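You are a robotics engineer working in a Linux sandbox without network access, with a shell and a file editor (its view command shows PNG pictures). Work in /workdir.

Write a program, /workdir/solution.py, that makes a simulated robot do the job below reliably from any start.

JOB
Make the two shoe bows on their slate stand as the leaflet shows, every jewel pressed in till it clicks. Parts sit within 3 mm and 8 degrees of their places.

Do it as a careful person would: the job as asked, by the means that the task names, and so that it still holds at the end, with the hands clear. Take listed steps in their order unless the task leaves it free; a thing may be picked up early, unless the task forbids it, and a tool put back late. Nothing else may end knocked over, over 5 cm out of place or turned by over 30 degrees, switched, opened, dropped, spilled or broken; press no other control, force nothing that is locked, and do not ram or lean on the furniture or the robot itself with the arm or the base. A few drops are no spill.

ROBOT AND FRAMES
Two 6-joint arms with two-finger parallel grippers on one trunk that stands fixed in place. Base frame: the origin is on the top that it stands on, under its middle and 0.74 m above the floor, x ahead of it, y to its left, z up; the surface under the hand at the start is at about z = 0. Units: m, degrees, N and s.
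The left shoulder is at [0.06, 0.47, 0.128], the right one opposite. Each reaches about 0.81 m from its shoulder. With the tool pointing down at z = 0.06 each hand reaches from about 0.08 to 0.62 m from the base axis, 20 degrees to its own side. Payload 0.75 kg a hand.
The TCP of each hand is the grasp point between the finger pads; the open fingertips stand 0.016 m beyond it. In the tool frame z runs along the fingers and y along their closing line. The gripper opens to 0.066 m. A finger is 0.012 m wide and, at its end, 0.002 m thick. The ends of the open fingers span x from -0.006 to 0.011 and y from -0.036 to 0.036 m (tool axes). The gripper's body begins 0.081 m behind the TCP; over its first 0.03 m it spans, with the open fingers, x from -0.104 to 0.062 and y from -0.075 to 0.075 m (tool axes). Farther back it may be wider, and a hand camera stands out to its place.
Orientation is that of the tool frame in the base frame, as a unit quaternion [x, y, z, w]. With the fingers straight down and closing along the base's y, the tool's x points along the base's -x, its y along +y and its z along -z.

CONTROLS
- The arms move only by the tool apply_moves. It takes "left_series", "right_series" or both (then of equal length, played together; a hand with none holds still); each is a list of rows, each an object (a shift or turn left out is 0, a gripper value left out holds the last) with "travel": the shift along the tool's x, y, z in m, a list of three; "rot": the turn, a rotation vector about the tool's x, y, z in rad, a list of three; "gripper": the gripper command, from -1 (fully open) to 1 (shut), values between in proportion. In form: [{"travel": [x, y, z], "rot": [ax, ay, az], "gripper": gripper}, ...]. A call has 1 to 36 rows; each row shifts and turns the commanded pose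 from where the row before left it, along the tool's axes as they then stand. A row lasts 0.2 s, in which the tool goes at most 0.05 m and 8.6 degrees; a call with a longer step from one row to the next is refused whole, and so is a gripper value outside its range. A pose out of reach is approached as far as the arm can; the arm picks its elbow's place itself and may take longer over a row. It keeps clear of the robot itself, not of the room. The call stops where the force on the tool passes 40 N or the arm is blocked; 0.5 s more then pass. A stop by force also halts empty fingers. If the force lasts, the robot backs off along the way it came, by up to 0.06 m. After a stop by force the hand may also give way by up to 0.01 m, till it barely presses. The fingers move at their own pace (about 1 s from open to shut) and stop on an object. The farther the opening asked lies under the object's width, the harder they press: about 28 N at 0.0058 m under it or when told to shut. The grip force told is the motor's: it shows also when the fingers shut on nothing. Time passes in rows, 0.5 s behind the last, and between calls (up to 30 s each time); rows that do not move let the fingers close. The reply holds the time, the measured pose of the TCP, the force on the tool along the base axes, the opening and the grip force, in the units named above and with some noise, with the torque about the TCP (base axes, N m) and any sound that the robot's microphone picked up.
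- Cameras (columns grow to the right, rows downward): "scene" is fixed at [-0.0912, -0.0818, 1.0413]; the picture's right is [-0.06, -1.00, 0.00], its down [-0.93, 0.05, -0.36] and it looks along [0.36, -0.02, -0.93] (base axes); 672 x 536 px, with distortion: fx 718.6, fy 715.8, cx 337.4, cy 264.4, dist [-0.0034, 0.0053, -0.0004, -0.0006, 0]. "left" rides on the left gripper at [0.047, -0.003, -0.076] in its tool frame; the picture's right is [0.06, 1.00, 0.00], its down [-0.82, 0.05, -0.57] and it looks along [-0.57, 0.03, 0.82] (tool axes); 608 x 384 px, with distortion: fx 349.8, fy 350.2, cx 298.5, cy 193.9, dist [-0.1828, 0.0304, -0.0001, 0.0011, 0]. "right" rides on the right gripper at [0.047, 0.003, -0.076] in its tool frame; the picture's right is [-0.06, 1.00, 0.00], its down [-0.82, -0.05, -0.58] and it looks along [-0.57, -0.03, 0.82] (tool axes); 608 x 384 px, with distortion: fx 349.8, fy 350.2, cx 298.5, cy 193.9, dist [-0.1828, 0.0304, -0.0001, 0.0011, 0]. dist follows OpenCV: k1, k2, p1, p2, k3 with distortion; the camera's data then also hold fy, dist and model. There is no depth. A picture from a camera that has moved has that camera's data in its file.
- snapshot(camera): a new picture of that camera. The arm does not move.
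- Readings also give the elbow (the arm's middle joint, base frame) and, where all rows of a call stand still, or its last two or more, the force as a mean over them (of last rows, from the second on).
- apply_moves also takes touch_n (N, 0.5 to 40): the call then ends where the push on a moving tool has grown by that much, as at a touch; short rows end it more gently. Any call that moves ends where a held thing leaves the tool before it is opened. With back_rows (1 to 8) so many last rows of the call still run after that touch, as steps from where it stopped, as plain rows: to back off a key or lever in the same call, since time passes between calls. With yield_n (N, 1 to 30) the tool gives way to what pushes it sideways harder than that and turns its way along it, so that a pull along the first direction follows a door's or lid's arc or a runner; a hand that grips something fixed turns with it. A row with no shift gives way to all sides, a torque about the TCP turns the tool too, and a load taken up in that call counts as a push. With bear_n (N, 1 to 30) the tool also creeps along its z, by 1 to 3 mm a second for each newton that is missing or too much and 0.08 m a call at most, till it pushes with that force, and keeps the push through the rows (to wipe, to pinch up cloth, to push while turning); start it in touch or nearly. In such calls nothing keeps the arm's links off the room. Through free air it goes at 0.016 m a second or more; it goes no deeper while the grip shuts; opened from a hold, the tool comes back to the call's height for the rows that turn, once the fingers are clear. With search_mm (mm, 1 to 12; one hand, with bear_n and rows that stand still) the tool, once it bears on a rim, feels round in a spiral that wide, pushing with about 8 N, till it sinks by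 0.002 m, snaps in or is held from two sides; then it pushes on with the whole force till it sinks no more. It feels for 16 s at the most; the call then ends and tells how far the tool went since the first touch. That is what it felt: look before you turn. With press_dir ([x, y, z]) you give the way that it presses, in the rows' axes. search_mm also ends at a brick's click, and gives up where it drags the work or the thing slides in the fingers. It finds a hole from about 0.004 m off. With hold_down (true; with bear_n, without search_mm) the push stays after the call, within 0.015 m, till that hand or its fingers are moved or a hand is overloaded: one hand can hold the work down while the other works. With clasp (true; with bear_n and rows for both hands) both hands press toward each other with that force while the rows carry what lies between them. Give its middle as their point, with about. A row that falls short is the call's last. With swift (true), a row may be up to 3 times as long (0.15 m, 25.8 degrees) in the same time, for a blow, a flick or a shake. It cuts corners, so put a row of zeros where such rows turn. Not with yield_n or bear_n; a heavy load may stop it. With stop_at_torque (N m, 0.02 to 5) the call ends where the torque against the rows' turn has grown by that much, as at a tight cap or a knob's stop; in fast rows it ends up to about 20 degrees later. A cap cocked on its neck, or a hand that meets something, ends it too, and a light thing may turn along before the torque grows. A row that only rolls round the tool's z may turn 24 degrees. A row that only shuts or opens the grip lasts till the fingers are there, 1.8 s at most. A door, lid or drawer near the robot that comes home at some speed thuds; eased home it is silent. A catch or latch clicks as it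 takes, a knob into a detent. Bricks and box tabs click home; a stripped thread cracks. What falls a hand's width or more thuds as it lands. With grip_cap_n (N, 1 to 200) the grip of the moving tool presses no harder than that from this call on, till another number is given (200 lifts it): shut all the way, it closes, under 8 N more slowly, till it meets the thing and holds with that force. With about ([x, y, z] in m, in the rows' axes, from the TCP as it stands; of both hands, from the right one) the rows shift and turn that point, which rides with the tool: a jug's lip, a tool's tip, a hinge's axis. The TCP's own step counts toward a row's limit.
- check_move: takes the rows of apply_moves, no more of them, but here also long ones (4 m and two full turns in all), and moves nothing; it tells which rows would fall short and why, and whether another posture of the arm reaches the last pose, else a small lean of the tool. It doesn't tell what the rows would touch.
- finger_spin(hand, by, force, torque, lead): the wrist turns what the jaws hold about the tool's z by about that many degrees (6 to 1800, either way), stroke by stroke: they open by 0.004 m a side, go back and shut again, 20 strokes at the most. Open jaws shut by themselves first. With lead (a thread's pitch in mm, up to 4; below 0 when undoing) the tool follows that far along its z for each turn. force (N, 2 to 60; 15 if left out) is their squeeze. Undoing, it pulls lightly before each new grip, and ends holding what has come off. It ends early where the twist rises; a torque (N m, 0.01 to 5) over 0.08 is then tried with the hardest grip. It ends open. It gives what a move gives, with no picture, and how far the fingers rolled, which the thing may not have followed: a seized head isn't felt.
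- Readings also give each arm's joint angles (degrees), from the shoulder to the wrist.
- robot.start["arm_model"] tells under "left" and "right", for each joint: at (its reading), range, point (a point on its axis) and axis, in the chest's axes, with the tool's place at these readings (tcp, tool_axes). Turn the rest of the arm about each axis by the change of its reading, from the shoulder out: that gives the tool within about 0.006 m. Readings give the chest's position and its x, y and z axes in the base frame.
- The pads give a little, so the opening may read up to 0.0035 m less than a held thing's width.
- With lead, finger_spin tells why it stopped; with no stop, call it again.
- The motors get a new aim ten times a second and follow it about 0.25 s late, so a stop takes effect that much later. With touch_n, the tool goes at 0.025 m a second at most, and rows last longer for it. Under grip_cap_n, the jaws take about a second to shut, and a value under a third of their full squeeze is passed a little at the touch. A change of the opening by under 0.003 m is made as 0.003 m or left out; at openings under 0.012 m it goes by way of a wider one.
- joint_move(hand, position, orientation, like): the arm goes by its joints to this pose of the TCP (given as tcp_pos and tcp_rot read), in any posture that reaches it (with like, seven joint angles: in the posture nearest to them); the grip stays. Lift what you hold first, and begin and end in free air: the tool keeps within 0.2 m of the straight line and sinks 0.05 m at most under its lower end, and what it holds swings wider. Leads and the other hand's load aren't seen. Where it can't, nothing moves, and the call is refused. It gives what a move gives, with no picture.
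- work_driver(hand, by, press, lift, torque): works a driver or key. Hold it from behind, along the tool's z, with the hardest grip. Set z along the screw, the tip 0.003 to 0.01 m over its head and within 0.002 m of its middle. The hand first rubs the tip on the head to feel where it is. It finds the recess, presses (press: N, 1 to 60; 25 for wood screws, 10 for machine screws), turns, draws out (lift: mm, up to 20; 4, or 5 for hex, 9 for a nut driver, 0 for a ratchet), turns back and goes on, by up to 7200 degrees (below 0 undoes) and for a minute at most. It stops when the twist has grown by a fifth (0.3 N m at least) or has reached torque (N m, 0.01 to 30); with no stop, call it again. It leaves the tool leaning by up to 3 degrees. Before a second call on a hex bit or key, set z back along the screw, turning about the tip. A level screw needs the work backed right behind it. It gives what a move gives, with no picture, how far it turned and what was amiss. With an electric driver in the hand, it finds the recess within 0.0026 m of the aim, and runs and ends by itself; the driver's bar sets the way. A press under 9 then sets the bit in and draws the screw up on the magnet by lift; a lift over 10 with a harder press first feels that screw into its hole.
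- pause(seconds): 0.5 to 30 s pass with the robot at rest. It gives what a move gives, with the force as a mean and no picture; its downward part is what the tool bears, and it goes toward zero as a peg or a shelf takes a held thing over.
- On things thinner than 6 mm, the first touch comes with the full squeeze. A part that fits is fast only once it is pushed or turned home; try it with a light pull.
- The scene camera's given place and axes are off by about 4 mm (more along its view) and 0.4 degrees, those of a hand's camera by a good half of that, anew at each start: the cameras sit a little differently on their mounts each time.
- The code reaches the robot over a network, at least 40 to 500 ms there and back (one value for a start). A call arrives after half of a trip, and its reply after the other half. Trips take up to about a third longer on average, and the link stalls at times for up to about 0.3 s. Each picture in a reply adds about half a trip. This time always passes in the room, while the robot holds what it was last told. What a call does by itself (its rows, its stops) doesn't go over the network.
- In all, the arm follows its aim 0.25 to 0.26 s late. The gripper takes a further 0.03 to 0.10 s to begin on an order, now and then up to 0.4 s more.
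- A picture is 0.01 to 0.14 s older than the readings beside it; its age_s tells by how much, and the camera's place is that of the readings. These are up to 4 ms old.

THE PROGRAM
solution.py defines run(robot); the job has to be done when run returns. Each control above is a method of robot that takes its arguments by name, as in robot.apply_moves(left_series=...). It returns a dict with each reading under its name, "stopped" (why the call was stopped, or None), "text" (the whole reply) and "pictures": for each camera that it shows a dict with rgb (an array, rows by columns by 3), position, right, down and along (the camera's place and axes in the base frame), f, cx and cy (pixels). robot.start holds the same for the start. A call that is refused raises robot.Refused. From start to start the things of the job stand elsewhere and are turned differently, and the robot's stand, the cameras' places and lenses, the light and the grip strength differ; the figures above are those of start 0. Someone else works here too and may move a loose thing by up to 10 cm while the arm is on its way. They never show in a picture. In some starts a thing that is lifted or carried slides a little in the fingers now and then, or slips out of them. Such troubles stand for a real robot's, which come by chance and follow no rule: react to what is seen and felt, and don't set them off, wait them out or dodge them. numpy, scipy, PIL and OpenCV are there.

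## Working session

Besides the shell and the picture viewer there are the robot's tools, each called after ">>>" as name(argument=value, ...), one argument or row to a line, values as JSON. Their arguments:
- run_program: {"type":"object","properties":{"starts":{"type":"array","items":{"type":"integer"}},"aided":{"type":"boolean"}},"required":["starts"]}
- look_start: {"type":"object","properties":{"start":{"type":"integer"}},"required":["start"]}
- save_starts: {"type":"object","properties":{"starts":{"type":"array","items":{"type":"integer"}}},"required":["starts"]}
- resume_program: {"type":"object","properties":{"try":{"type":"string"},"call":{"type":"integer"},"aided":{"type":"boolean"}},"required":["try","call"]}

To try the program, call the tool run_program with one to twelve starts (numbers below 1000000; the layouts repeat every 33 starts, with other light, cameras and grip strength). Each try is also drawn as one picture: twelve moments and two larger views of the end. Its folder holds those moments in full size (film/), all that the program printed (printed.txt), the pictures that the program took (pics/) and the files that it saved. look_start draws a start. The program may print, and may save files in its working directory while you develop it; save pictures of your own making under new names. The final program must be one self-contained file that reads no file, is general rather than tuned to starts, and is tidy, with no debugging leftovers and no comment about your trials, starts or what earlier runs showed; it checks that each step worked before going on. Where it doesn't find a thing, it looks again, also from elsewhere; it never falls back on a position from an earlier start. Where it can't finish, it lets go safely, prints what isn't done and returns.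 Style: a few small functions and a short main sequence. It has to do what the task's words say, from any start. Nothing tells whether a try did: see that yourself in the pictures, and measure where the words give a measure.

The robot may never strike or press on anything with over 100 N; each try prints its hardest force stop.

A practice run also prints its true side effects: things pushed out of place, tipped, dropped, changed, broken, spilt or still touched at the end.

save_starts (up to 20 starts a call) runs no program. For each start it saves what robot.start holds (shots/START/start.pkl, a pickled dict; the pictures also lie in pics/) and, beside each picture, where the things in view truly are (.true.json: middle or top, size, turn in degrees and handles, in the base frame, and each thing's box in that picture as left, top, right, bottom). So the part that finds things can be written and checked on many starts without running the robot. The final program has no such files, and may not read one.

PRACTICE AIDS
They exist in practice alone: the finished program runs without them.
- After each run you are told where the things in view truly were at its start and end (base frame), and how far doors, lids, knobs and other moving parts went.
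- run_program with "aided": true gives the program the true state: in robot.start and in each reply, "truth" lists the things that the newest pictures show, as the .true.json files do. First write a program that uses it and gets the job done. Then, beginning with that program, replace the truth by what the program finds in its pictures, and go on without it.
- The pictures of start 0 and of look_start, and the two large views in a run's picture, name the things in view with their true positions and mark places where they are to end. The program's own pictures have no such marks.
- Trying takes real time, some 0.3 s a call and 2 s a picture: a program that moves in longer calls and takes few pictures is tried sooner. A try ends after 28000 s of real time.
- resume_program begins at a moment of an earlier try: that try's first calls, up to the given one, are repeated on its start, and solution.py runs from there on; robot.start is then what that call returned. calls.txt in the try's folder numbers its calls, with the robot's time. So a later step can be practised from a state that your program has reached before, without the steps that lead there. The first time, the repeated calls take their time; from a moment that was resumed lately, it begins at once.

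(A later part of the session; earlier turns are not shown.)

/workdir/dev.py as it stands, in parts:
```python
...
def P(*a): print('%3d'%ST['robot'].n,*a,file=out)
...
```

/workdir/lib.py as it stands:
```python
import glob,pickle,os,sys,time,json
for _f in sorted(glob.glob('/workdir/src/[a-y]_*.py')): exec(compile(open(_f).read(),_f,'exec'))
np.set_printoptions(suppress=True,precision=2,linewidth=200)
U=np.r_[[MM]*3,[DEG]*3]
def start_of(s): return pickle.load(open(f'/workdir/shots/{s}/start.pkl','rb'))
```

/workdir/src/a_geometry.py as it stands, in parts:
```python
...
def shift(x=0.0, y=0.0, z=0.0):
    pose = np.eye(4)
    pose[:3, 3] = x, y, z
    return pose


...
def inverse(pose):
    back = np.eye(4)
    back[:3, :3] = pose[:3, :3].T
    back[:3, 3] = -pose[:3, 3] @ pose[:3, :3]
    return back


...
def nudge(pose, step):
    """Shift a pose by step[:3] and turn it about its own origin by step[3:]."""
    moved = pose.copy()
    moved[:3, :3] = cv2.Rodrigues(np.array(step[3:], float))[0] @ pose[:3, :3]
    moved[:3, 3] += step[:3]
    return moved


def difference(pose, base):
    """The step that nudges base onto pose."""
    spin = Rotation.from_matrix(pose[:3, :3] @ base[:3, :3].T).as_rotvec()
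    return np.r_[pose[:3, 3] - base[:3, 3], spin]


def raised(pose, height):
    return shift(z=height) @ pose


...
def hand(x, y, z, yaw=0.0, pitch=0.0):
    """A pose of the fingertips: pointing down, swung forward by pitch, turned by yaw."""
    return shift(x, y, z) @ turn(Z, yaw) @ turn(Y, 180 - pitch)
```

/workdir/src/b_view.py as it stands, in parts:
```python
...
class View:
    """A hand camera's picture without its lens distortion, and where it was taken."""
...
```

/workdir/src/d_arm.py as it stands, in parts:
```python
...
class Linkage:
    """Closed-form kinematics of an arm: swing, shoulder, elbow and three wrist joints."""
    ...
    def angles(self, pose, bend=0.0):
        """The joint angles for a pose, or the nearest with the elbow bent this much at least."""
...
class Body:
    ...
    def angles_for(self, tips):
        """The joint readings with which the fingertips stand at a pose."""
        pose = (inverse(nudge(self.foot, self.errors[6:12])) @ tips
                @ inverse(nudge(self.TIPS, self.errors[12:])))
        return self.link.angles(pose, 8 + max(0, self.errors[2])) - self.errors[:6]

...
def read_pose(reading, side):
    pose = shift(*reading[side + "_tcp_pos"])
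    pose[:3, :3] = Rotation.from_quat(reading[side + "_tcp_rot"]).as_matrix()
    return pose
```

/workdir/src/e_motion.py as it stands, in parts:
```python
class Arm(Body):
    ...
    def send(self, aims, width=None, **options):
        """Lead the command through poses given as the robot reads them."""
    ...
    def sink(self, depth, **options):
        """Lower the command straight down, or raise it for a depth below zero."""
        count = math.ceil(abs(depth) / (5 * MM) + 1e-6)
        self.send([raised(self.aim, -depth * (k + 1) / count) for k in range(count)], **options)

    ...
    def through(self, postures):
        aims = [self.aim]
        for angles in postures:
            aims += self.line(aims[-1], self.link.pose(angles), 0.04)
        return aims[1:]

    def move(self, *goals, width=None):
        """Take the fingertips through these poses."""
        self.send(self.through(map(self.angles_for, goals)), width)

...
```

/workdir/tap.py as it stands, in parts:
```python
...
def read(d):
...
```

>>> run_program(
  starts=[0,1,9],
  aided=true,
)

```text
start 0: the program ran to its end; ended at 359 s after 232 calls; force stops 0; side effects: none; picture: runs/015_start0/film.png
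truly, at the start (base frame, m): ribbon tail middle [0.241, 0.161, 0.015], turned -121.0 degrees; glitter bow middle [0.4, -0.453, 0.016], turned -102.0 degrees; ribbon tail middle [0.275, -0.339, 0.015], turned -32.0 degrees; glitter bow middle [0.43, 0.199, 0.016], turned 38.0 degrees; knot jewel middle [0.468, 0.086, 0.018], turned -174.0 degrees; knot jewel middle [0.416, -0.211, 0.018], turned -54.0 degrees; round jewel middle [0.367, 0.089, 0.018], turned 134.0 degrees; round jewel middle [0.429, 0.114, 0.018], turned 77.0 degrees; round jewel middle [0.37, -0.11, 0.018], turned 67.0 degrees; round jewel middle [0.461, -0.204, 0.018], turned -104.0 degrees; round jewel middle [0.427, 0.044, 0.018], turned 133.0 degrees; round jewel middle [0.396, -0.011, 0.018], turned -54.0 degrees; round jewel middle [0.467, 0.036, 0.018], turned 44.0 degrees; round jewel middle [0.39, 0.036, 0.018], turned 90.0 degrees; slate bow stand middle [0.283, -0.08, 0.028], turned -90.0 degrees; bow project board middle [0.345, -0.08, 0.005], turned -90.0 degrees
truly, at the end (base frame, m): ribbon tail middle [0.123, 0.036, 0.005], turned -97.0 degrees; glitter bow middle [0.4, -0.453, 0.016], turned -102.0 degrees; ribbon tail middle [0.271, -0.17, 0.041], turned -90.0 degrees; glitter bow middle [0.43, 0.199, 0.016], turned 38.0 degrees; knot jewel middle [0.468, 0.086, 0.018], turned -174.0 degrees; knot jewel middle [0.416, -0.211, 0.018], turned -54.0 degrees; round jewel middle [0.367, 0.089, 0.018], turned 134.0 degrees; round jewel middle [0.429, 0.114, 0.018], turned 77.0 degrees; round jewel middle [0.37, -0.11, 0.018], turned 68.0 degrees; round jewel middle [0.461, -0.204, 0.018], turned -104.0 degrees; round jewel middle [0.427, 0.044, 0.018], turned 134.0 degrees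; round jewel middle [0.396, -0.011, 0.018], turned -54.0 degrees; round jewel middle [0.467, 0.036, 0.018], turned 44.0 degrees; round jewel middle [0.39, 0.036, 0.018], turned 90.0 degrees; slate bow stand middle [0.283, -0.08, 0.028], turned -90.0 degrees; bow project board middle [0.345, -0.08, 0.005], turned -90.0 degrees

start 1: the program ran to its end; ended at 510 s after 253 calls; force stops 0; side effects: none; picture: runs/015_start1/film.png
truly, at the start (base frame, m): ribbon tail middle [0.186, 0.272, 0.011], turned 87.0 degrees; glitter bow middle [0.393, -0.338, 0.016], turned -105.0 degrees; ribbon tail middle [0.264, -0.34, 0.015], turned 89.0 degrees; glitter bow middle [0.438, 0.29, 0.016], turned -101.0 degrees; knot jewel middle [0.42, 0.12, 0.018], turned -90.0 degrees; knot jewel middle [0.472, 0.048, 0.018], turned 96.0 degrees; round jewel middle [0.395, 0.17, 0.018], turned 130.0 degrees; round jewel middle [0.421, -0.133, 0.018], turned -154.0 degrees; round jewel middle [0.376, -0.229, 0.018], turned 57.0 degrees; round jewel middle [0.478, -0.061, 0.018], turned 57.0 degrees; round jewel middle [0.482, 0.106, 0.018], turned 37.0 degrees; round jewel middle [0.392, -0.039, 0.018], turned 32.0 degrees; round jewel middle [0.43, 0.167, 0.018], turned -90.0 degrees; round jewel middle [0.38, 0.092, 0.018], turned 48.0 degrees; slate bow stand middle [0.283, -0.03, 0.028], turned -90.0 degrees; bow project board middle [0.345, -0.03, 0.005], turned -90.0 degrees
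truly, at the end (base frame, m): ribbon tail middle [0.277, 0.051, 0.027], turned -90.0 degrees; glitter bow middle [0.393, -0.338, 0.016], turned -105.0 degrees; ribbon tail middle [0.276, -0.115, 0.027], turned -90.0 degrees; glitter bow middle [0.438, 0.29, 0.016], turned -100.0 degrees; knot jewel middle [0.42, 0.12, 0.018], turned -90.0 degrees; knot jewel middle [0.472, 0.048, 0.018], turned 96.0 degrees; round jewel middle [0.395, 0.17, 0.018], turned 131.0 degrees; round jewel middle [0.421, -0.133, 0.018], turned -154.0 degrees; round jewel middle [0.376, -0.229, 0.018], turned 57.0 degrees; round jewel middle [0.478, -0.061, 0.018], turned 57.0 degrees; round jewel middle [0.482, 0.106, 0.018], turned 37.0 degrees; round jewel middle [0.392, -0.039, 0.018], turned 32.0 degrees; round jewel middle [0.43, 0.167, 0.018], turned -89.0 degrees; slate bow stand middle [0.281, -0.032, 0.028], turned -90.0 degrees; bow project board middle [0.345, -0.03, 0.005], turned -90.0 degrees; napkin middle [0.341, 0.561, 0.016], its own corners [[0.477, 0.559, 0.001], [0.377, 0.519, 0.002], [0.251, 0.622, 0.001], [0.357, 0.683, 0.001]], 31% lying open

start 9: the program ran to its end; ended at 249 s after 176 calls; force stops 0; side effects: none; picture: runs/015_start9/film.png
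truly, at the start (base frame, m): ribbon tail middle [0.238, 0.369, 0.015], turned -2.0 degrees; glitter bow middle [0.411, -0.283, 0.016], turned -54.0 degrees; ribbon tail middle [0.208, -0.319, 0.015], turned -97.0 degrees; glitter bow middle [0.462, 0.377, 0.016], turned 49.0 degrees; knot jewel middle [0.407, 0.118, 0.018], turned 13.0 degrees; knot jewel middle [0.444, -0.133, 0.018], turned -36.0 degrees; round jewel middle [0.364, 0.188, 0.018], turned -59.0 degrees; round jewel middle [0.375, -0.139, 0.018], turned 85.0 degrees; round jewel middle [0.447, -0.083, 0.018], turned 128.0 degrees; round jewel middle [0.438, 0.21, 0.018], turned 115.0 degrees; round jewel middle [0.392, 0.019, 0.018], turned -98.0 degrees; round jewel middle [0.456, 0.081, 0.018], turned -54.0 degrees; round jewel middle [0.381, -0.086, 0.018], turned 123.0 degrees; slate bow stand middle [0.283, 0.02, 0.028], turned -90.0 degrees; bow project board middle [0.345, 0.02, 0.005], turned -90.0 degrees; napkin middle [0.341, 0.611, 0.016], its own corners [[0.477, 0.609, 0.001], [0.377, 0.569, 0.002], [0.251, 0.672, 0.001], [0.357, 0.733, 0.001]], 31% lying open
truly, at the end (base frame, m): ribbon tail middle [0.122, -0.061, 0.005], turned -95.0 degrees; glitter bow middle [0.411, -0.283, 0.016], turned -54.0 degrees; ribbon tail middle [0.278, -0.062, 0.027], turned -90.0 degrees; glitter bow middle [0.462, 0.377, 0.016], turned 49.0 degrees; knot jewel middle [0.407, 0.118, 0.018], turned 13.0 degrees; knot jewel middle [0.444, -0.133, 0.018], turned -36.0 degrees; round jewel middle [0.43, -0.184, 0.018], turned 148.0 degrees; round jewel middle [0.375, -0.139, 0.018], turned 86.0 degrees; round jewel middle [0.447, -0.083, 0.018], turned 128.0 degrees; round jewel middle [0.438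, 0.21, 0.018], turned 115.0 degrees; round jewel middle [0.392, 0.019, 0.018], turned -98.0 degrees; round jewel middle [0.456, 0.081, 0.018], turned -54.0 degrees; round jewel middle [0.381, -0.086, 0.018], turned 123.0 degrees; slate bow stand middle [0.283, 0.02, 0.028], turned -90.0 degrees; bow project board middle [0.345, 0.02, 0.005], turned -90.0 degrees; napkin middle [0.341, 0.611, 0.016], its own corners [[0.477, 0.609, 0.001], [0.377, 0.569, 0.002], [0.251, 0.672, 0.001], [0.357, 0.733, 0.001]], 31% lying open
```

```bash
cd /workdir; cut -c1-200 runs/015_start0/log.txt | head -120
```

```text
  3       pic 1
  5       pic 2
  7       pic 3
  9       pic 4
 11       pic 5
 13       pic 6
 15       pic 7
 17       pic 8
 19       pic 9
 21       pic 10
 24       pic 11
 26       pic 12
 28       pic 13
 30       pic 14
 32       pic 15
 34       pic 16
 36       pic 17
 38       pic 18
 40       pic 19
 42       pic 20
 42 learn failed
 42 STOCK 3s missing [] 
      tail [4.7 -238.8 10.0 y-31.7 t1.0] 
      tail [-22.4 230.0 9.6 y-120.8 t0.5] 
      red bow [116.6 -373.0 10.7 y77.7 t0.9] 
      blue bow [146.9 279.1 10.1 y38.4 t0.2] 
      knot jewel [185.7 166.0 10.0 y6.0 t0.0] 
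      knot jewel [133.2 -130.0 10.0 y127.0 t0.0] 
      green jewel [146.3 194.0 10.0 y0.0 t0.0] 
      green jewel [178.2 -122.8 10.0 y0.0 t0.0] 
      green jewel [84.3 169.0 10.0 y0.0 t0.0] 
      green jewel [87.3 -29.2 10.0 y0.0 t0.0] 
      yellow jewel [184.2 115.8 10.0 y0.0 t0.0] 
      yellow jewel [107.2 116.0 10.0 y0.0 t0.0] 
      yellow jewel [113.0 68.8 10.0 y0.0 t0.0] 
      yellow jewel [144.3 123.8 10.0 y0.0 t0.0]
 42 MOVE tail [-22.4 230.0 9.6 y-120.8 t0.5] left final [17.5 83.0 21.1 y-90.0 t0.0] lean 0 -> 0 grip [ 19.7 -32.7   2.5] 0.1s
 43       swoop [ 2.18 -1.35  5.22 -0.53 -0.42 -0.25] el102
 44       pic 21
 44     follow tail True sh0.80/96 d [ 0.84 -1.12  0.77 -0.58  1.63  0.84] [-21.6 228.9 10.4 y-119.9 t2.2] T[-42 241  15] y-121 t0
 45       grip 36.0 -> 35.8 [-58.8  228.3   41.49] F [ 0.5 -0.6  1.5]
 46       swoop [-0.18 -0.62  0.   -0.09  0.01  0.06] el102
 47       sink 14.0 [-60.23 226.8   15.71] F [-0.7 -0.4  1.2] snaps 0
 48       grip 0.0 -> 22.1 [-60.24 227.16  14.1 ] F [ 0.2 -0.1  7.5]
 48   picked; tips in part [ 19.88 -33.14   2.34]
 49       swoop [-0.36  0.14 -1.68  0.31 -0.32 -0.04] el50
 50       swoop [-0.3  -0.53 -0.36  0.09  0.34  0.13] el49
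 51       pic 22
 51     follow tail True sh0.81/62 d [-0.4  -0.2   0.29  0.55 -1.39  0.24] [16.5 81.8 62.2 y-89.7 t1.3] T[-6 82 65] y-90 t2
 51     place [17.6 83.0 21.2 y-90.0 t0.0] sh1.00/27 MISS [-1.08 -1.23 40.96]
 52       swoop [ 0.77  0.75 -0.59  0.09 -0.19  0.05] el51
 53       swoop [-0.31 -0.69  0.69 -0.21  0.22  0.08] el51
 54       swoop [-0.57  0.43 -0.63  0.29 -0.04 -0.15] el51
 55       pic 23
 55     follow tail True sh0.78/61 d [-0.3  -0.18  0.5   0.33 -0.36 -0.12] [16.6 82.6 50.7 y-90.3 t0.8] T[-6 83 53] y-90 t2
 55     place [17.8 82.8 21.4 y-90.0 t0.0] sh1.00/25 MISS [-1.23 -0.17 29.31]
 56       swoop [-0.01 -0.16 -0.16  0.11 -0.02 -0.17] el51
 57       pic 24
 57     follow tail True sh0.74/58 d [ 0.08  0.02 -0.07 -0.02 -0.02  0.05] [17.8 82.1 50.7 y-90.0 t0.1] T[-5 83 53] y-90 t1
 57     place [17.7 82.8 21.4 y-90.0 t0.0] sh1.00/25 MISS [ 0.05 -0.68 29.31]
 58       swoop [ 0.36  0.26 -2.95 -0.01 -0.17  0.2 ] el51
 59       swoop [-0.34 -0.19 -0.   -0.09  0.39  0.03] el51
 60       pic 25
 60     follow tail True sh0.76/59 d [-0.   -0.03 -0.01  0.02 -0.1  -0.05] [17.0 82.1 50.2 y-89.9 t0.2] T[-5 83 53] y-90 t1
 60     place [17.5 82.8 21.2 y-90.0 t0.0] sh1.00/25 MISS [-0.44 -0.78 28.97]
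 61       swoop [ 0.6   0.54  0.07  0.22 -0.02  0.06] el51
 62       swoop [-1.13 -0.7  -0.34  0.09 -0.04 -0.28] el51
 63       swoop [ 0.26  0.83 -1.56  0.08  0.09  0.05] el51
 64       swoop [ 0.89 -0.08 -0.62 -0.13 -0.07  0.28] el51
 65       pic 26
 65     follow tail True sh0.76/59 d [ 0.04 -0.02  0.02 -0.2   0.1   0.01] [18.2 82.5 50.0 y-89.7 t0.3] T[-4 83 53] y-90 t1
 65     place [17.7 82.8 21.3 y-90.0 t0.0] sh1.00/25 MISS [ 0.49 -0.34 28.68]
 66       sink 10.7 [-14.51  63.37  45.54] F [ 1.1 -1.4  1.3] snaps 0
 67       pic 27
 67     follow tail True sh0.78/61 d [ 0.05 -0.07  0.56 -0.   -0.53  0.  ] [17.5 82.2 42.9 y-89.9 t0.8] T[-5 83 45] y-90 t1
 67     place [17.6 82.7 21.3 y-90.0 t0.0] sh0.96/25 MISS [-0.15 -0.45 21.57]
 67   enter False
 69       swoop [ 0.37 -0.14  3.01 -0.25 -0.15 -0.11] el50
 70       swoop [ 0.09  0.74  2.81 -0.03 -0.11 -0.11] el50
 71       swoop [-0.12 -0.95 -0.06 -0.07  0.12  0.13] el50
 72       swoop [-0.9   0.49 -2.36  0.27  0.19 -0.26] el50
 73       swoop [-0.06  0.49 -3.73  0.06  0.04  0.18] el51
 74       swoop [-0.67 -0.22  0.07  0.06  0.03 -0.12] el50
 75       pic 28
 75     follow tail True sh0.77/59 d [-0.06 -0.01 -0.63 -0.03  0.73 -0.11] [16.3 82.0 49.9 y-90.2 t0.8] T[-6 83 53] y-90 t2
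 75     place [17.5 82.8 21.1 y-90.0 t0.0] sh1.00/26 MISS [-1.22 -0.79 28.8 ]
 76       swoop [ 1.1   0.12  1.33 -0.19 -0.09  0.09] el51
 77       swoop [-0.8  -0.36  2.32 -0.09 -0.08 -0.03] el51
 78       swoop [ 0.16  0.37 -1.21 -0.1   0.05  0.06] el51
 79       pic 29
 79     follow tail True sh0.76/59 d [ 0.    0.02 -0.05  0.1  -0.25 -0.03] [17.4 83.0 49.1 y-89.9 t0.3] T[-5 83 52] y-90 t1
 79     place [17.7 82.8 21.2 y-90.0 t0.0] sh1.00/25 MISS [-0.26  0.18 27.84]
 80       sink 9.8 [-14.62  63.61  45.19] F [0.3 0.3 1.2] snaps 0
 81       pic 30
 81     follow tail True sh0.76/59 d [ 0.02  0.03  0.61  0.19 -0.63  0.05] [17.4 82.2 43.2 y-90.0 t1.1] T[-5 83 45] y-90 t1
 81     place [17.6 82.7 21.3 y-90.0 t0.0] sh1.00/25 MISS [-0.15 -0.5  21.94]
 81   enter False
 83       swoop [ 0.05 -0.21  1.58 -0.01 -0.18 -0.09] el51
 84       swoop [0.65 0.05 2.5  0.05 0.17 0.16] el50
 85       swoop [-0.14  0.04 -2.97 -0.05  0.06 -0.04] el51
 86       swoop [-0.74 -0.34 -0.58  0.06  0.07 -0.11] el51
 87       pic 31
 87     follow tail True sh0.74/58 d [-0.01 -0.08 -0.33 -0.1   0.59 -0.02] [16.7 82.0 49.6 y-90.2 t0.5] T[-6 82 52] y-90 t1
 87     place [17.6 83.0 21.4 y-90.0 t0.0] sh1.00/27 MISS [-0.97 -0.93 28.29]
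 88       swoop [ 1.25  1.1  -2.21  0.21 -0.23  0.16] el51
 89       swoop [-0.38  0.13  1.59  0.16  0.1  -0.25] el51
 90       swoop [-0.47  0.24 -1.1  -0.09  0.07  0.39] el51
 91       pic 32
 91     follow tail True sh0.72/56 d [ 0.01  0.01 -0.05  0.16 -0.35 -0.12] [16.7 82.9 49.5 y-89.7 t0.4] T[-6 83 52] y-90 t1
 91     place [17.6 82.9 21.4 y-89.9 t0.0] sh1.00/25 MISS [-0.89 -0.06 28.17]
 92       swoop [-0.69 -0.46  0.8  -0.19  0.02 -0.28] el51
 93       swoop [ 0.79 -0.36  3.78 -0.2   0.12 -0.01] el50
 94       swoop [ 0.92  0.08  1.06  0.07 -0.18  0.07] el51
 95       swoop [-0.2   0.58 -5.14 -0.05 -0.18 -0.14] el52
 96       swoop [-0.39  0.31  0.37  0.01  0.16  0.17] el51
 97       pic 33
 97     follow tail True sh0.77/59 d [ 0.08 -0.09 -0.19 -0.44  0.47 -0.01] [17.1 82.8 50.8 y-89.8 t0.6] T[-5 83 54] y-90 t1
 97     place [17.6 82.8 21.2 y-90.0 t0.0] sh1.00/25 MISS [-0.54 -0.01 29.54]
 98       sink 11.5 [-14.78  63.29  47.19] F [ 0.6 -0.4  1.7] snaps 0
 99       pic 34
```

```bash
cd /workdir; for s in 1 9; do grep -v -E "swoop|pic |grip [0-9]+\.[0-9] ->" runs/015_start$s/log.txt | cut -c1-170 | grep -v "^      [a-z]" | head -70; echo; done
```

```text
 42 learn failed
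 42 STOCK 3s missing [] 
 42 MOVE tail [-119.3 302.8 2.1 y86.9 t6.9] left final [17.5 83.0 21.1 y-90.0 t0.0] lean 3 -> 5 grip [ 19.73 -32.78   5.5 ] 0.1s
 44     follow tail True sh0.69/67 d [-0.22  0.41  2.68 -0.16 -0.47  0.2 ] [-119.6 303.2 4.8 y87.1 t7.3] 
 47       sink 14.7 [-85.56 321.12  15.28] F [0.  0.7 1.8] snaps 0
 48   picked; tips in part [ 20.11 -33.68   5.25]
 51     follow tail True sh0.90/71 d [-0.03 -0.19  0.38  0.48 -0.47  0.09] [17.9 83.0 62.8 y-90.1 t0.6] T[-6 83 65] y-90 t3
 51     place [17.5 83.5 21.3 y-90.0 t0.0] sh1.00/28 MISS [ 0.34 -0.5  41.5 ]
 54     follow tail True sh0.95/75 d [-0.15 -0.08 -0.63  0.17  1.49 -0.1 ] [19.3 85.3 49.6 y-90.2 t1.5] T[-4 85 53] y-90 t4
 54     place [17.4 83.5 21.4 y-89.9 t0.0] sh1.00/37 MISS [ 1.92  1.76 28.21]
 59     follow tail True sh0.92/73 d [-0.05 -0.1  -0.54  0.11  0.95 -0.1 ] [19.1 84.7 48.5 y-90.3 t1.0] T[-4 85 52] y-90 t2
 59     place [17.5 83.3 21.2 y-89.9 t0.0] sh1.00/38 MISS [ 1.57  1.4  27.29]
 63     follow tail True sh0.90/71 d [-0.04 -0.04 -0.26  0.24  0.47 -0.05] [19.4 84.7 51.3 y-89.8 t0.6] T[-4 85 54] y-90 t2
 63     place [17.5 83.1 21.3 y-89.9 t0.0] sh1.00/39 MISS [ 1.86  1.56 30.02]
 67     follow tail True sh0.90/72 d [-0.01 -0.05 -0.33  0.05  0.52 -0.04] [18.9 84.5 49.5 y-90.0 t0.8] T[-4 84 53] y-90 t2
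 67     place [17.5 83.4 21.2 y-89.9 t0.0] sh1.00/39 MISS [ 1.39  1.11 28.28]
 68       sink 10.3 [-17.21  62.83  45.57] F [ 0.  -1.3  2.3] snaps 0
 69     follow tail True sh0.88/71 d [-0.04 -0.01 -0.25 -0.17  0.65  0.02] [18.1 83.6 39.7 y-90.3 t1.4] T[-5 84 43] y-90 t2
 69     place [17.4 83.3 21.3 y-89.9 t0.0] sh1.00/33 MISS [ 0.66  0.32 18.39]
 69   enter True
 70       sink 18.4 [-16.89  62.31  29.12] F [0.  0.4 3.8] snaps 0
 74     follow tail True sh0.96/96 d [ 0.68  0.37  1.95  3.39  3.   -0.19] [18.1 83.7 23.2 y-90.2 t4.5] T[-5 83 27] y-90 t0
 74 TROUBLE the tail does not sit in its place
113 STOCK 3s missing [] 
113 MOVE tail [-42.2 -310.6 9.4 y89.7 t0.8] right final [17.6 -82.7 21.2 y-89.9 t0.0] lean 1 -> 0 grip [ 19.7 -32.7   2.5] 0.1s
115     follow tail True sh0.66/65 d [-0.34  0.63  2.34 -1.93  1.21 -0.79] [-42.6 -309.9 11.8 y88.9 t1.4] T[ -19 -310   15] y89 t0
118       sink 14.1 [  -9.27 -291.75   15.15] F [1.  1.3 2. ] snaps 0
119   picked; tips in part [ 19.53 -32.29   3.66]
122     follow tail True sh0.93/75 d [ 0.56 -0.74  0.61 -0.94 -1.24 -0.48] [19.1 -82.8 62.5 y-90.0 t1.6] T[ -4 -83  66] y-90 t2
122     place [16.9 -83.1 21.2 y-89.9 t0.0] sh1.00/25 MISS [ 2.17  0.32 41.29]
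125     follow tail True sh0.96/78 d [ 0.06  0.04  0.95 -0.23 -0.96  0.08] [17.1 -81.3 49.7 y-89.9 t0.8] T[ -6 -81  52] y-90 t2
125     place [17.1 -83.2 21.1 y-89.9 t0.0] sh1.00/23 MISS [-0.01  1.92 28.66]
129     follow tail True sh0.95/78 d [ 0.05 -0.01  0.29 -0.11 -0.56 -0.01] [17.2 -81.6 51.3 y-89.6 t0.7] T[ -6 -82  54] y-90 t3
129     place [17.0 -83.3 21.1 y-90.0 t0.0] sh1.00/24 MISS [ 0.13  1.63 30.21]
131     follow tail True sh0.95/78 d [ 0.02 -0.01  0.17  0.09 -0.18 -0.01] [17.0 -82.9 48.6 y-90.1 t0.4] T[ -6 -83  51] y-90 t3
131     place [17.2 -83.3 21.1 y-90.0 t0.0] sh1.00/24 MISS [-0.29  0.43 27.5 ]
132       sink 9.5 [ -15.25 -102.97   42.61] F [0.5 0.3 1.1] snaps 0
133     follow tail True sh0.94/77 d [-0.03  0.04 -0.01  0.05  0.51  0.05] [17.2 -83.0 39.2 y-90.0 t0.3] T[ -6 -83  42] y-90 t3
133     place [16.8 -83.4 21.2 y-90.0 t0.0] sh0.93/25 MISS [ 0.34  0.38 18.09]
133   enter True
134       sink 18.1 [ -14.71 -102.8    26.  ] F [-1.2 -1.   6.4] snaps 0
138     follow tail True sh0.99/99 d [ 1.31  0.58  4.62 -0.03 -2.35 -0.12] [18.1 -82.8 25.8 y-90.1 t2.3] T[ -5 -82  27] y-90 t0
138 TROUBLE the tail does not sit in its place
177 STOCK 3s missing [] 
177 MOVE tail [18.4 84.7 23.9 y-89.1 t0.5] right final [16.8 82.6 21.2 y-90.0 t0.0] lean 0 -> 0 grip [ 19.7 -32.7   2.5] 0.1s
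180     follow tail True sh0.71/84 d [-1.03 -1.77  0.32 -1.08  0.62 -0.95] [17.4 82.9 24.3 y-90.0 t0.8] T[-5 83 27] y-90 t0
184       sink 14.3 [-15.32  63.74  28.72] F [0.2 1.1 2.2] snaps 0
185   picked; tips in part [ 19.68 -32.66   3.15]
188     follow tail True sh0.88/66 d [ 0.22  0.13 -1.35 -0.15 -0.13  0.44] [16.4 82.0 59.5 y-89.5 t0.6] T[-6 82 63] y-90 t1
188     place [17.5 82.8 20.9 y-89.9 t0.0] sh1.00/33 MISS [-1.01 -0.8  38.57]
195     follow tail True sh0.91/68 d [-0.01 -0.24  0.16 -0.13  0.02 -0.27] [16.7 82.0 46.8 y-90.0 t0.5] T[-6 82 50] y-90 t1
195     place [16.8 82.9 21.1 y-89.9 t0.0] sh1.00/26 MISS [-0.07 -0.86 25.7 ]
198     follow tail True sh0.91/68 d [ 0.02  0.05  0.09  0.14 -0.11  0.02] [16.7 83.1 49.8 y-89.9 t0.2] T[-6 83 53] y-90 t1
198     place [17.2 82.5 21.0 y-89.9 t0.0] sh1.00/27 MISS [-0.51  0.53 28.88]
205     follow tail True sh0.89/67 d [ 0.1  -0.04 -0.13 -0.2   0.03 -0.09] [19.3 81.7 50.6 y-89.8 t0.3] T[-4 82 54] y-90 t1
205     place [17.0 82.5 21.1 y-89.9 t0.0] sh0.97/28 MISS [ 2.29 -0.77 29.5 ]
210     follow tail True sh0.89/67 d [ 0.15 -0.02  0.3   0.21 -0.5  -0.1 ] [17.2 81.9 50.2 y-90.2 t0.3] T[-6 82 54] y-90 t1
210     place [17.0 82.5 21.0 y-89.9 t0.0] sh1.00/27 MISS [ 0.14 -0.6  29.29]
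211       sink 11.3 [-15.34  64.08  49.88] F [0.3 1.4 4.2] snaps 0
212     follow tail True sh0.89/67 d [-0.02 -0.07  0.46  0.29 -0.43 -0.1 ] [18.0 83.6 46.3 y-90.3 t1.4] T[-5 84 49] y-90 t2
212     place [16.9 82.5 21.1 y-89.9 t0.0] sh0.96/24 MISS [ 1.08  1.06 25.2 ]
212   enter False
220     follow tail True sh0.83/62 d [ 0.42  0.18  1.5   0.94 -1.92 -0.05] [19.7 82.5 56.1 y-90.0 t2.4] T[-3 82 59] y-90 t3
220     place [16.8 82.5 21.0 y-89.9 t0.0] sh1.00/30 MISS [ 2.89  0.03 35.12]
225     follow tail True sh0.88/66 d [-0.07 -0.2   0.19  0.04  0.06 -0.17] [16.8 82.4 48.8 y-89.9 t0.4] T[-6 83 52] y-90 t1
225     place [16.7 82.3 21.1 y-89.9 t0.0] sh1.00/27 MISS [ 0.09  0.14 27.69]
226       sink 9.7 [-16.61  62.64  45.11] F [0.9 2.  1.4] snaps 0
227     follow tail True sh0.88/67 d [ 0.02 -0.07  0.64  0.15 -0.83 -0.04] [16.8 82.1 41.2 y-89.9 t0.5] T[-6 82 44] y-90 t1
227     place [16.8 82.4 21.0 y-89.9 t0.0] sh1.00/25 MISS [ 0.01 -0.29 20.19]
227   enter True

 21 learn failed
 42 STOCK 3s missing [] 
 42 MOVE tail [-44.6 372.3 9.7 y-1.1 t0.8] left final [17.5 83.0 21.1 y-90.0 t0.0] lean 1 -> 0 grip [ 19.7 -32.7   2.5] 0.1s
 44     follow tail True sh0.82/75 d [ 1.17  0.12  1.85  2.43  0.49 -0.62] [-43.4 372.5 11.6 y-1.7 t1.8] 
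 47       sink 14.4 [-23.91 338.62  13.93] F [1.1 0.5 1.8] snaps 0
 48   picked; tips in part [ 19.82 -33.     2.5 ]
 52     follow tail True sh0.82/61 d [ 1.32  0.14  2.7   0.88 -3.22  0.1 ] [16.1 82.7 63.2 y-89.9 t3.3] T[-8 82 64] y-90 t2
 52     place [17.8 83.4 21.1 y-90.0 t0.0] sh1.00/18 MISS [-1.74 -0.75 42.15]
 54     follow tail True sh0.93/68 d [ 0.01  0.21  0.64 -0.72 -0.79  0.26] [18.3 81.9 64.0 y-89.8 t1.3] T[-6 81 66] y-90 t5
 54     place [18.1 83.4 21.1 y-90.0 t0.0] sh1.00/17 MISS [ 0.18 -1.49 42.85]
 58     follow tail True sh0.93/70 d [ 0.21  0.01  2.01  0.68 -2.48 -0.01] [17.1 82.9 51.7 y-90.0 t2.9] T[-7 83 53] y-90 t3
 58 TROUBLE the place of the tail does not show where it was
 63       sink 7.7 [-170.49 -103.36    6.44] F [-0.2 -1.8  1.5] snaps 0
102    tipped? [ -82. -512.   20.] -0.31 yellow jewel [-105.0 -536.6 132.9 y-130.1 t136.7] T[ 147 -204   18] y148 t0
102    tipped? [ -82. -500.   20.] -0.30 yellow jewel [-104.9 -524.7 132.9 y-153.6 t136.6] T[ 147 -204   18] y148 t0
102    tipped? [ -32. -380.   20.] 0.53 yellow jewel [-31.0 -382.2 12.6 y132.6 t22.1] T[ 147 -204   18] y148 t0
102    tipped? [ 180. -360.   12.] 0.41 yellow jewel [170.7 -355.7 43.9 y76.9 t159.8] T[ 147 -204   18] y148 t0
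102    tipped? [ -94. -336.   12.] 0.47 yellow jewel [-95.9 -336.6 17.0 y-46.7 t133.1] T[  92 -159   18] y86 t0
102    tipped? [154. 196.  12.] 1.35 yellow jewel [154.2 188.3 10.0 y-107.9 t0.0] T[155 190  18] y115 t0
109    tipped? [154.17 188.33  17.  ] -0.58 yellow jewel [144.9 173.4 19.3 y69.9 t72.5] T[155 190  18] y115 t0
109    tipped? [204. 350.  12.] 0.79 yellow jewel [196.3 340.7 8.1 y-11.5 t65.1] T[155 190  18] y115 t0
115    tipped? [202.67 340.5   11.04] 1.24 yellow jewel [191.2 336.3 18.6 y4.3 t65.0] T[155 190  18] y115 t0
115 STOCK 10s missing [] 
115 MOVE tail [-137.3 -82.6 0.9 y-94.6 t0.8] left final [18.1 83.4 21.1 y-90.0 t0.0] lean 10 -> 10 grip [-19.73 -32.78   4.01] 0.1s
117     follow tail False sh0.00/0 d [0. 0. 0. 0. 0. 0.] [-137.3 -82.6 0.9 y-94.6 t0.8] T[-161  -81    5] y-95 t0
117 TROUBLE the tail is no longer where it was seen
156 STOCK 3s missing [] 
156 MOVE tail [-52.4 -341.1 10.7 y-96.0 t0.8] right final [18.0 -82.6 21.1 y-90.0 t0.0] lean 1 -> 0 grip [-19.7 -32.7   2.5] 0.1s
158     follow tail True sh0.64/76 d [ 0.17 -0.93  0.74  1.07  0.84 -0.74] [-52.2 -342.0 11.4 y-96.8 t1.1] T[ -75 -339   15] y-97 t0
162       sink 14.3 [ -81.29 -318.67   15.59] F [0.7 0.4 2.2] snaps 0
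163   picked; tips in part [-19.49 -32.19   3.03]
166     follow tail True sh0.78/62 d [-0.75 -0.24  0.54  1.01 -1.02 -1.32] [18.5 -83.6 62.0 y-91.4 t1.1] T[ -4 -83  65] y-91 t1
166     place [17.5 -82.9 21.0 y-90.0 t0.0] sh1.00/30 MISS [ 1.   -0.75 41.02]
169     follow tail True sh0.78/62 d [ 0.05 -0.05 -0.07 -0.28 -0.01  0.04] [17.6 -82.8 49.3 y-90.1 t0.2] T[ -5 -83  53] y-90 t1
169     place [17.6 -82.9 21.0 y-90.0 t0.0] sh1.00/25 MISS [ 0.07  0.08 28.35]
170       sink 10.3 [-14.24 -63.12  42.01] F [-0.1 -0.3  1.9] snaps 0
171     follow tail True sh0.73/58 d [ 0.09 -0.01 -0.04 -0.01 -0.17  0.01] [18.1 -82.3 38.6 y-90.0 t0.2] T[ -5 -83  42] y-90 t1
171     place [17.7 -83.0 20.9 y-90.0 t0.0] sh1.00/26 MISS [ 0.39  0.69 17.69]
171   enter True
172       sink 17.7 [-13.86 -63.17  26.8 ] F [-0.8 -1.9  8.7] snaps 0
176     follow tail True sh0.78/93 d [-0.2   1.58  4.61  1.64 -0.21  0.02] [17.5 -81.4 25.5 y-90.0 t1.6] T[ -5 -82  27] y-90 t0
176 TROUBLE the tail does not sit in its place
176 CRASH Traceback (most recent call last):
  File "/workdir/dev.py", line 60, in run
    try: main(robot)
         ~~~~^^^^^^^
  File "solution.py", line 6, in run
    for step in leaflet_steps(): lib.do_step(cell,step,mishaps)
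                                 ~~~~~~~~~~~^^^^^^^^^^^^^^^^^^^
  File "/workdir/src/m_job.py", line 43, in do_step
    bring(cell, *next_pair(cell, step))
    ~~~~~^^^^^^^^^^^^^^^^^^^^^^^^^^^^^^
  File "/workdir/src/l_work.py", line 194, in bring
    return seat(cell, move.arm, place, move)
  File "/workdir/dev.py", line 24, in w
    r=fn(*a,**k);ST['dt']=time.process_time()-t
  File "/workdir/src/l_work.py", line 184, in seat
    raise Trouble(f"the {part.kind.name} does not sit in its place")
lib.Trouble: the tail does not sit in its place

176 END real 378s cpu 23s
```

```bash
cd /workdir; cat > t_m.py <<'EOF'
from lib import *
from tap import *
def trace(d,side):
    st,L=read(d);lk=Linkage(st['arm_model'][side],st['chest position']);aim=read_pose(st,side);out=[];lens=None
    v=View(st['pictures'][side],.066);lens=inverse(aim)@v.read
    for n,(name,kw,r) in enumerate(L,1):
        if name=='apply_moves' and side+'_series' in kw:
            path=[]
            for row in kw[side+'_series']:
                aim=aim@nudge(np.eye(4),np.r_[row['travel'],row['rot']]);path.append(lk.angles(aim))
            out.append((n,r['time_s'],len(path),np.array(path),lk.angles(read_pose(r,side)),r[side+'_ft_force'],aim,read_pose(r,side)))
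        elif name=='snapshot' and kw['camera']==side:
            p=r['pictures'][side];c=shift(*p['position']);c[:3,:3]=Rotation.from_matrix(np.stack([p[k] for k in('right','down','along')],1)).as_matrix();rp=c@inverse(lens)
            out.append((n,None,0,lk.angles(aim)[None],lk.angles(rp),None,aim,rp))
    return out
if __name__=='__main__':
    last=None
    for n,t,k,path,q,F,aim,rp in trace(sys.argv[1],sys.argv[2]):
        if int(sys.argv[3])<=n<=int(sys.argv[4]): print(n,t,k,'cmd',path[-1],'lag',path[-1]-q,'moved',q-last if last is not None else '',F)
        last=q
EOF
python t_m.py runs/015_start0 left 43 100 | cut -c1-230
```

```text
43 70.5 15 cmd [-60.02  19.89 102.26  -5.51  58.85 -52.48] lag [-0.14  0.57  0.37 -0.13 -0.27 -0.31] moved [-14.18 -20.77  44.47  -7.7  -18.62  -4.8 ] [-0.1, -0.5, 1.1]
44 None 0 cmd [-60.02  19.89 102.26  -5.51  58.85 -52.48] lag [-0.1   0.7   0.23 -0.16 -0.21 -0.25] moved [-0.04 -0.13  0.14  0.03 -0.06 -0.06] None
45 72.2 1 cmd [-60.02  19.89 102.26  -5.51  58.85 -52.48] lag [-0.06  0.57  0.12 -0.15  0.14 -0.13] moved [-0.04  0.13  0.11 -0.02 -0.35 -0.11] [0.5, -0.6, 1.5]
46 74.7 9 cmd [-59.14  21.77 102.62  -7.68  57.6  -51.48] lag [-0.1   0.54  0.4  -0.07 -0.21 -0.25] moved [ 0.92  1.91  0.07 -2.25 -0.9   1.11] [0.3, -1.4, 1.6]
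47 76.0 3 cmd [-59.14  23.34 103.59  -7.91  55.08 -51.07] lag [-0.02  0.63  0.37 -0.1  -0.09 -0.26] moved [-0.08  1.48  1.   -0.2  -2.63  0.43] [-0.7, -0.4, 1.2]
48 77.1 1 cmd [-59.14  23.34 103.59  -7.91  55.08 -51.07] lag [-0.03  0.36  0.39 -0.13 -0.08  0.07] moved [ 0.01  0.27 -0.02  0.03 -0.01 -0.34] [0.2, -0.1, 7.5]
49 80.6 14 cmd [-64.56  49.56  49.96  -5.16  82.41 -88.3 ] lag [ 0.1   0.41  0.33 -0.49 -0.15 -0.03] moved [ -5.55  26.18 -53.57   3.11  27.4  -37.12] [0.3, 0.0, 1.9]
50 83.1 9 cmd [-64.36  49.42  49.88  -5.58  82.47 -88.08] lag [ 0.04  0.09  0.81 -0.21 -0.54  0.01] moved [ 0.26  0.17 -0.56 -0.69  0.45  0.18] [-0.9, 0.2, 0.6]
51 None 0 cmd [-64.36  49.42  49.88  -5.58  82.47 -88.08] lag [ 0.11 -0.04  1.13 -0.26 -0.78 -0.  ] moved [-0.06  0.13 -0.32  0.04  0.24  0.01] None
52 86.0 9 cmd [-63.75  49.61  51.67  -6.82  80.37 -86.88] lag [ 0.02  0.15  0.6  -0.43 -0.39  0.07] moved [ 0.7  -0.    2.32 -1.07 -2.5   1.12] [0.6, -1.3, 1.3]
53 88.5 9 cmd [-63.77  49.67  51.46  -7.04  80.52 -86.82] lag [-0.03  0.15  0.72 -0.14 -0.42  0.04] moved [ 0.03  0.06 -0.34 -0.5   0.18  0.09] [0.5, -1.3, 1.8]
54 91.0 9 cmd [-63.82  49.67  51.58  -6.75  80.49 -86.85] lag [ 0.07  0.04  0.8  -0.3  -0.64  0.03] moved [-0.16  0.11  0.05  0.45  0.19 -0.01] [0.7, -0.8, 1.2]
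55 None 0 cmd [-63.82  49.67  51.58  -6.75  80.49 -86.85] lag [ 0.17  0.04  0.92 -0.43 -0.67  0.1 ] moved [-0.1   0.   -0.12  0.13  0.04 -0.08] None
56 93.9 9 cmd [-63.48  49.51  51.77  -7.38  80.08 -86.66] lag [ 0.11 -0.09  1.01 -0.38 -0.81 -0.09] moved [ 0.4  -0.04  0.1  -0.69 -0.28  0.38] [1.0, 0.4, 0.8]
57 None 0 cmd [-63.48  49.51  51.77  -7.38  80.08 -86.66] lag [ 0.17 -0.13  1.17 -0.43 -0.91  0.1 ] moved [-0.06  0.04 -0.17  0.05  0.1  -0.18] None
58 96.7 9 cmd [-63.46  49.37  51.99  -7.47  79.93 -86.73] lag [ 0.12 -0.12  0.5  -0.52 -0.18  0.13] moved [ 0.06 -0.14  0.89  0.01 -0.87 -0.1 ] [0.8, -2.8, 1.3]
59 99.2 9 cmd [-63.44  49.34  51.47  -7.61  80.56 -86.51] lag [ 0.   -0.21  0.64 -0.13 -0.33 -0.02] moved [ 0.14  0.05 -0.65 -0.54  0.78  0.37] [0.7, -1.6, 1.1]
60 None 0 cmd [-63.44  49.34  51.47  -7.61  80.56 -86.51] lag [ 0.12 -0.31  0.85 -0.27 -0.44  0.19] moved [-0.11  0.1  -0.21  0.14  0.11 -0.21] None
61 102.2 9 cmd [-63.54  49.25  51.64  -7.32  80.42 -86.68] lag [-0.04 -0.32  0.85 -0.24 -0.62  0.03] moved [ 0.06 -0.08  0.16  0.26  0.03 -0.02] [1.7, -1.8, 1.2]
62 104.7 9 cmd [-63.58  49.14  51.85  -7.43  80.13 -86.62] lag [ 0.14 -0.44  1.01 -0.31 -0.73 -0.06] moved [-0.21  0.02  0.04 -0.04 -0.18  0.15] [1.4, -1.7, 1.1]
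63 107.2 9 cmd [-63.41  49.01  52.01  -7.51  80.02 -86.72] lag [ 0.06 -0.46  0.74 -0.27 -0.55 -0.1 ] moved [ 0.25 -0.11  0.44 -0.12 -0.29 -0.05] [0.5, -1.6, 0.8]
64 109.7 9 cmd [-63.49  49.    51.74  -7.46  80.19 -86.76] lag [-0.02 -0.45  0.6  -0.27 -0.27  0.09] moved [-0.   -0.03 -0.13  0.05 -0.11 -0.24] [1.6, -3.1, 1.0]
65 None 0 cmd [-63.49  49.    51.74  -7.46  80.19 -86.76] lag [ 0.07 -0.53  0.82 -0.42 -0.44  0.17] moved [-0.09  0.08 -0.22  0.15  0.17 -0.08] None
66 111.4 3 cmd [-63.49  49.5   52.91  -7.5   78.53 -86.54] lag [ 0.02  0.08  0.37 -0.3  -0.21  0.05] moved [ 0.05 -0.1   1.62 -0.17 -1.9   0.34] [1.1, -1.4, 1.3]
67 None 0 cmd [-63.49  49.5   52.91  -7.5   78.53 -86.54] lag [ 0.11 -0.06  0.58 -0.33 -0.37  0.19] moved [-0.09  0.14 -0.22  0.03  0.16 -0.14] None
68 112.6 1 cmd [-63.59  49.02  50.97  -7.16  80.8  -86.8 ] lag [-0.08 -0.45 -0.35 -0.17  0.24  0.02] moved [ 0.09 -0.1  -1.01  0.18  1.66 -0.09] [-1.2, 1.8, -1.5]
69 115.2 9 cmd [-63.43  49.37  51.01  -7.77  81.06 -86.39] lag [-0.04 -0.13  0.61 -0.3  -0.31 -0.03] moved [ 0.12  0.04 -0.92 -0.48  0.81  0.45] [-0.2, -0.4, 1.5]
70 117.7 9 cmd [-63.46  49.7   51.02  -7.8   81.01 -86.51] lag [-0.05  0.2   0.56 -0.39 -0.53 -0.12] moved [-0.01 -0.01  0.06  0.06  0.17 -0.03] [0.2, -0.5, 0.7]
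71 120.2 9 cmd [-63.47  50.03  50.98  -7.89  80.8  -86.61] lag [-0.06  0.02  0.87 -0.25 -0.64 -0.02] moved [-0.01  0.51 -0.35 -0.23 -0.11 -0.2 ] [0.5, -0.8, 0.8]
72 122.8 9 cmd [-63.47  49.85  51.28  -7.74  80.69 -86.5 ] lag [-0.01 -0.19  0.79 -0.19 -0.68 -0.24] moved [-0.05  0.03  0.39  0.09 -0.07  0.33] [1.0, -1.6, 0.5]
73 125.3 9 cmd [-63.42  49.63  51.2   -7.69  80.65 -86.72] lag [-0.03 -0.29  0.25 -0.18 -0.1  -0.11] moved [ 0.07 -0.11  0.46  0.03 -0.62 -0.35] [0.7, -2.4, 0.4]
74 127.8 9 cmd [-63.44  49.53  50.67  -7.67  81.23 -86.59] lag [ 0.04 -0.34  0.34 -0.18 -0.21 -0.15] moved [-0.09 -0.06 -0.62  0.02  0.69  0.17] [0.9, -2.3, 1.0]
75 None 0 cmd [-63.44  49.53  50.67  -7.67  81.23 -86.59] lag [ 0.14 -0.39  0.47 -0.21 -0.32 -0.01] moved [-0.09  0.05 -0.13  0.03  0.12 -0.14] None
76 130.6 9 cmd [-63.65  49.2   51.25  -7.    80.61 -87.13] lag [-0.07 -0.17  0.29 -0.18 -0.12 -0.18] moved [ 0.   -0.54  0.75  0.65 -0.82 -0.37] [1.4, -2.6, 1.1]
77 133.2 9 cmd [-63.76  49.37  51.2   -7.    80.7  -87.16] lag [ 0.04  0.04  0.37 -0.21 -0.29 -0.09] moved [-0.22 -0.04 -0.13  0.04  0.26 -0.12] [0.7, -1.1, 1.3]
78 135.7 9 cmd [-63.65  49.58  51.28  -7.04  80.53 -87.07] lag [-0.03  0.12 -0.01 -0.13  0.09 -0.13] moved [ 0.18  0.13  0.46 -0.13 -0.54  0.13] [1.6, -1.2, 0.0]
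79 None 0 cmd [-63.65  49.58  51.28  -7.04  80.53 -87.07] lag [ 0.06  0.07  0.16 -0.26 -0.07 -0.02] moved [-0.09  0.05 -0.17  0.13  0.16 -0.11] None
80 137.1 2 cmd [-63.65  50.05  52.35  -7.07  79.   -86.88] lag [-0.03  0.55 -0.09 -0.16  0.11 -0.13] moved [ 0.09 -0.01  1.32 -0.13 -1.71  0.3 ] [0.3, 0.3, 1.2]
81 None 0 cmd [-63.65  50.05  52.35  -7.07  79.   -86.88] lag [ 0.08  0.48  0.09 -0.23  0.02 -0.01] moved [-0.11  0.07 -0.18  0.07  0.09 -0.12] None
82 138.4 1 cmd [-63.73  49.03  50.9   -6.83  80.88 -86.93] lag [ 0.   -0.54 -0.64 -0.01  0.47 -0.25] moved [ 0.01  0.   -0.72  0.02  1.44  0.19] [-0.9, 0.7, -2.2]
83 140.9 9 cmd [-63.34  49.78  50.68  -7.88  81.14 -86.56] lag [ 0.04  0.21  0.14 -0.29 -0.07 -0.12] moved [ 0.35 -0.01 -1.01 -0.77  0.79  0.23] [0.5, -0.2, 1.1]
84 143.4 9 cmd [-63.27  49.87  50.83  -8.04  80.98 -86.55] lag [-0.08  0.16  0.71 -0.15 -0.71 -0.07] moved [ 0.19  0.15 -0.43 -0.29  0.49 -0.04] [-0.2, -0.4, 1.8]
85 146.0 9 cmd [-63.4   49.82  51.4   -7.91  80.34 -86.5 ] lag [-0.1   0.06  0.3  -0.08 -0.19 -0.16] moved [-0.11  0.04  0.98  0.05 -1.16  0.14] [1.0, -2.4, 0.9]
86 148.5 9 cmd [-63.41  49.72  50.99  -7.83  80.86 -86.59] lag [-0.03 -0.04  0.38 -0.04 -0.25 -0.2 ] moved [-0.09  0.01 -0.49  0.04  0.58 -0.05] [1.8, -1.7, 1.1]
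87 None 0 cmd [-63.41  49.72  50.99  -7.83  80.86 -86.59] lag [ 0.07 -0.09  0.54 -0.21 -0.41 -0.15] moved [-0.1   0.05 -0.16  0.17  0.16 -0.05] None
88 151.3 9 cmd [-63.55  49.41  51.4   -7.21  80.51 -86.96] lag [-0.08 -0.11  0.07 -0.33  0.03 -0.05] moved [ 0.   -0.3   0.88  0.74 -0.79 -0.47] [1.7, -2.9, 1.3]
89 153.8 9 cmd [-63.61  49.34  51.1   -7.51  80.79 -86.81] lag [-0.06 -0.15  0.46 -0.31 -0.5  -0.27] moved [-0.07 -0.02 -0.7  -0.32  0.82  0.36] [0.5, -1.5, 0.6]
90 156.4 9 cmd [-63.59  49.3   51.48  -7.49  80.25 -87.03] lag [-0.06 -0.04  0.05 -0.21 -0.14  0.08] moved [ 0.02 -0.15  0.8  -0.08 -0.9  -0.56] [0.9, -2.3, 0.8]
91 None 0 cmd [-63.59  49.3   51.48  -7.49  80.25 -87.03] lag [ 0.06 -0.18  0.39 -0.34 -0.42  0.19] moved [-0.12  0.14 -0.34  0.13  0.28 -0.11] None
92 159.2 9 cmd [-63.44  49.42  51.    -7.78  80.69 -86.6 ] lag [-0.01  0.1  -0.05 -0.11 -0.02 -0.17] moved [ 0.21 -0.16 -0.05 -0.52  0.04  0.79] [0.6, -1.7, 0.6]
93 161.8 9 cmd [-63.39  49.56  50.9   -7.68  80.8  -86.85] lag [-0.15  0.21  0.47  0.08 -0.54 -0.33] moved [ 0.19  0.03 -0.62 -0.09  0.63 -0.1 ] [0.1, -0.7, 1.2]
94 164.3 9 cmd [-63.53  49.68  51.42  -7.49  80.29 -87.01] lag [-0.17  0.2   0.71 -0.12 -0.75 -0.23] moved [-0.13  0.13  0.27  0.39 -0.3  -0.26] [-0.4, -0.3, 1.1]
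95 166.8 9 cmd [-63.55  49.66  51.66  -7.68  80.08 -86.91] lag [-0.12  0.21 -0.3  -0.25  0.37 -0.34] moved [-0.07 -0.03  1.26 -0.06 -1.33  0.21] [1.0, -3.6, 0.4]
96 169.3 9 cmd [-63.49  49.67  50.65  -7.82  81.19 -87.02] lag [-0.15  0.26 -0.34 -0.11  0.27 -0.23] moved [ 0.09 -0.05 -0.98 -0.28  1.21 -0.23] [0.1, 1.5, 0.1]
97 None 0 cmd [-63.49  49.67  50.65  -7.82  81.19 -87.02] lag [-0.08  0.13 -0.04 -0.23  0.03 -0.18] moved [-0.07  0.13 -0.3   0.12  0.24 -0.04] None
98 171.0 3 cmd [-63.49  50.21  51.93  -7.86  79.39 -86.77] lag [-0.15  0.55  0.13 -0.18 -0.23 -0.24] moved [ 0.08  0.13  1.11 -0.09 -1.54  0.31] [0.6, -0.4, 1.7]
99 None 0 cmd [-63.49  50.21  51.93  -7.86  79.39 -86.77] lag [-0.07  0.42  0.3  -0.28 -0.35 -0.16] moved [-0.08  0.12 -0.17  0.1   0.13 -0.08] None
100 172.2 1 cmd [-63.41  49.26  50.24  -7.57  81.65 -86.69] lag [-0.08 -0.45 -0.87  0.17  0.76 -0.5 ] moved [ 0.09 -0.08 -0.51 -0.15  1.15  0.42] [0.8, -1.6, -3.5]
```

```bash
cd /workdir; cp solution.py main_dev.py; cat > solution.py <<'EOF'
import sys; sys.path.insert(0,'/workdir')
from dev import *
@harness
def run(robot):
    R,a=Arm(robot,'right'),Arm(robot,'left');R.move(hand(.25,-.4,.22));res={}
    J=lambda g:a.angles_for(g)
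    def go(path): a.send(a.through(path))
    OFF=np.array([1.3,-2,-3,1.8,5,1.8])
    for y in(-.03,.1,.25):
        g=hand(.3,y,.12,20,0);q=J(g);a.move(raised(g,.04));P('posture',q)
        S={'A':[J(raised(g,.032))+(1.2,0,0,1.5,0,1.5)]*2+[J(raised(g,h*MM)) for h in(24,15,7,2,0,0)],
           'B':[q+OFF*f for f in(1,1,.75,.5,.25,.08,0,0)],
           'C':[q+OFF*f for f in(1,1,.8,.6,.45,.33,.23,.15,.09,.05,.02,0)],
           'D':[q+OFF*f for f in(1,1,1,*np.linspace(1,0,21)[1:])],
           'E':[q+OFF*f for f in(1,1,1,.66,.33,0)]}
        for k,path in S.items():
            E=[];Lg=[]
            for i in range(6):
                go(path);E.append(difference(a.here,g)[:3]/MM);Lg.append(q-a.link.angles(a.read))
            P(k,'mean',np.mean(E,0),'sd',np.std(E,0),'lag',np.mean(Lg,0),'sd',np.std(Lg,0))
        go(S['C'])
        for i in range(10):
            h=a.here;a.sink(.001);P('   sink1',difference(a.here,h)[:3]/MM)
EOF
```

```text
(no output)
```

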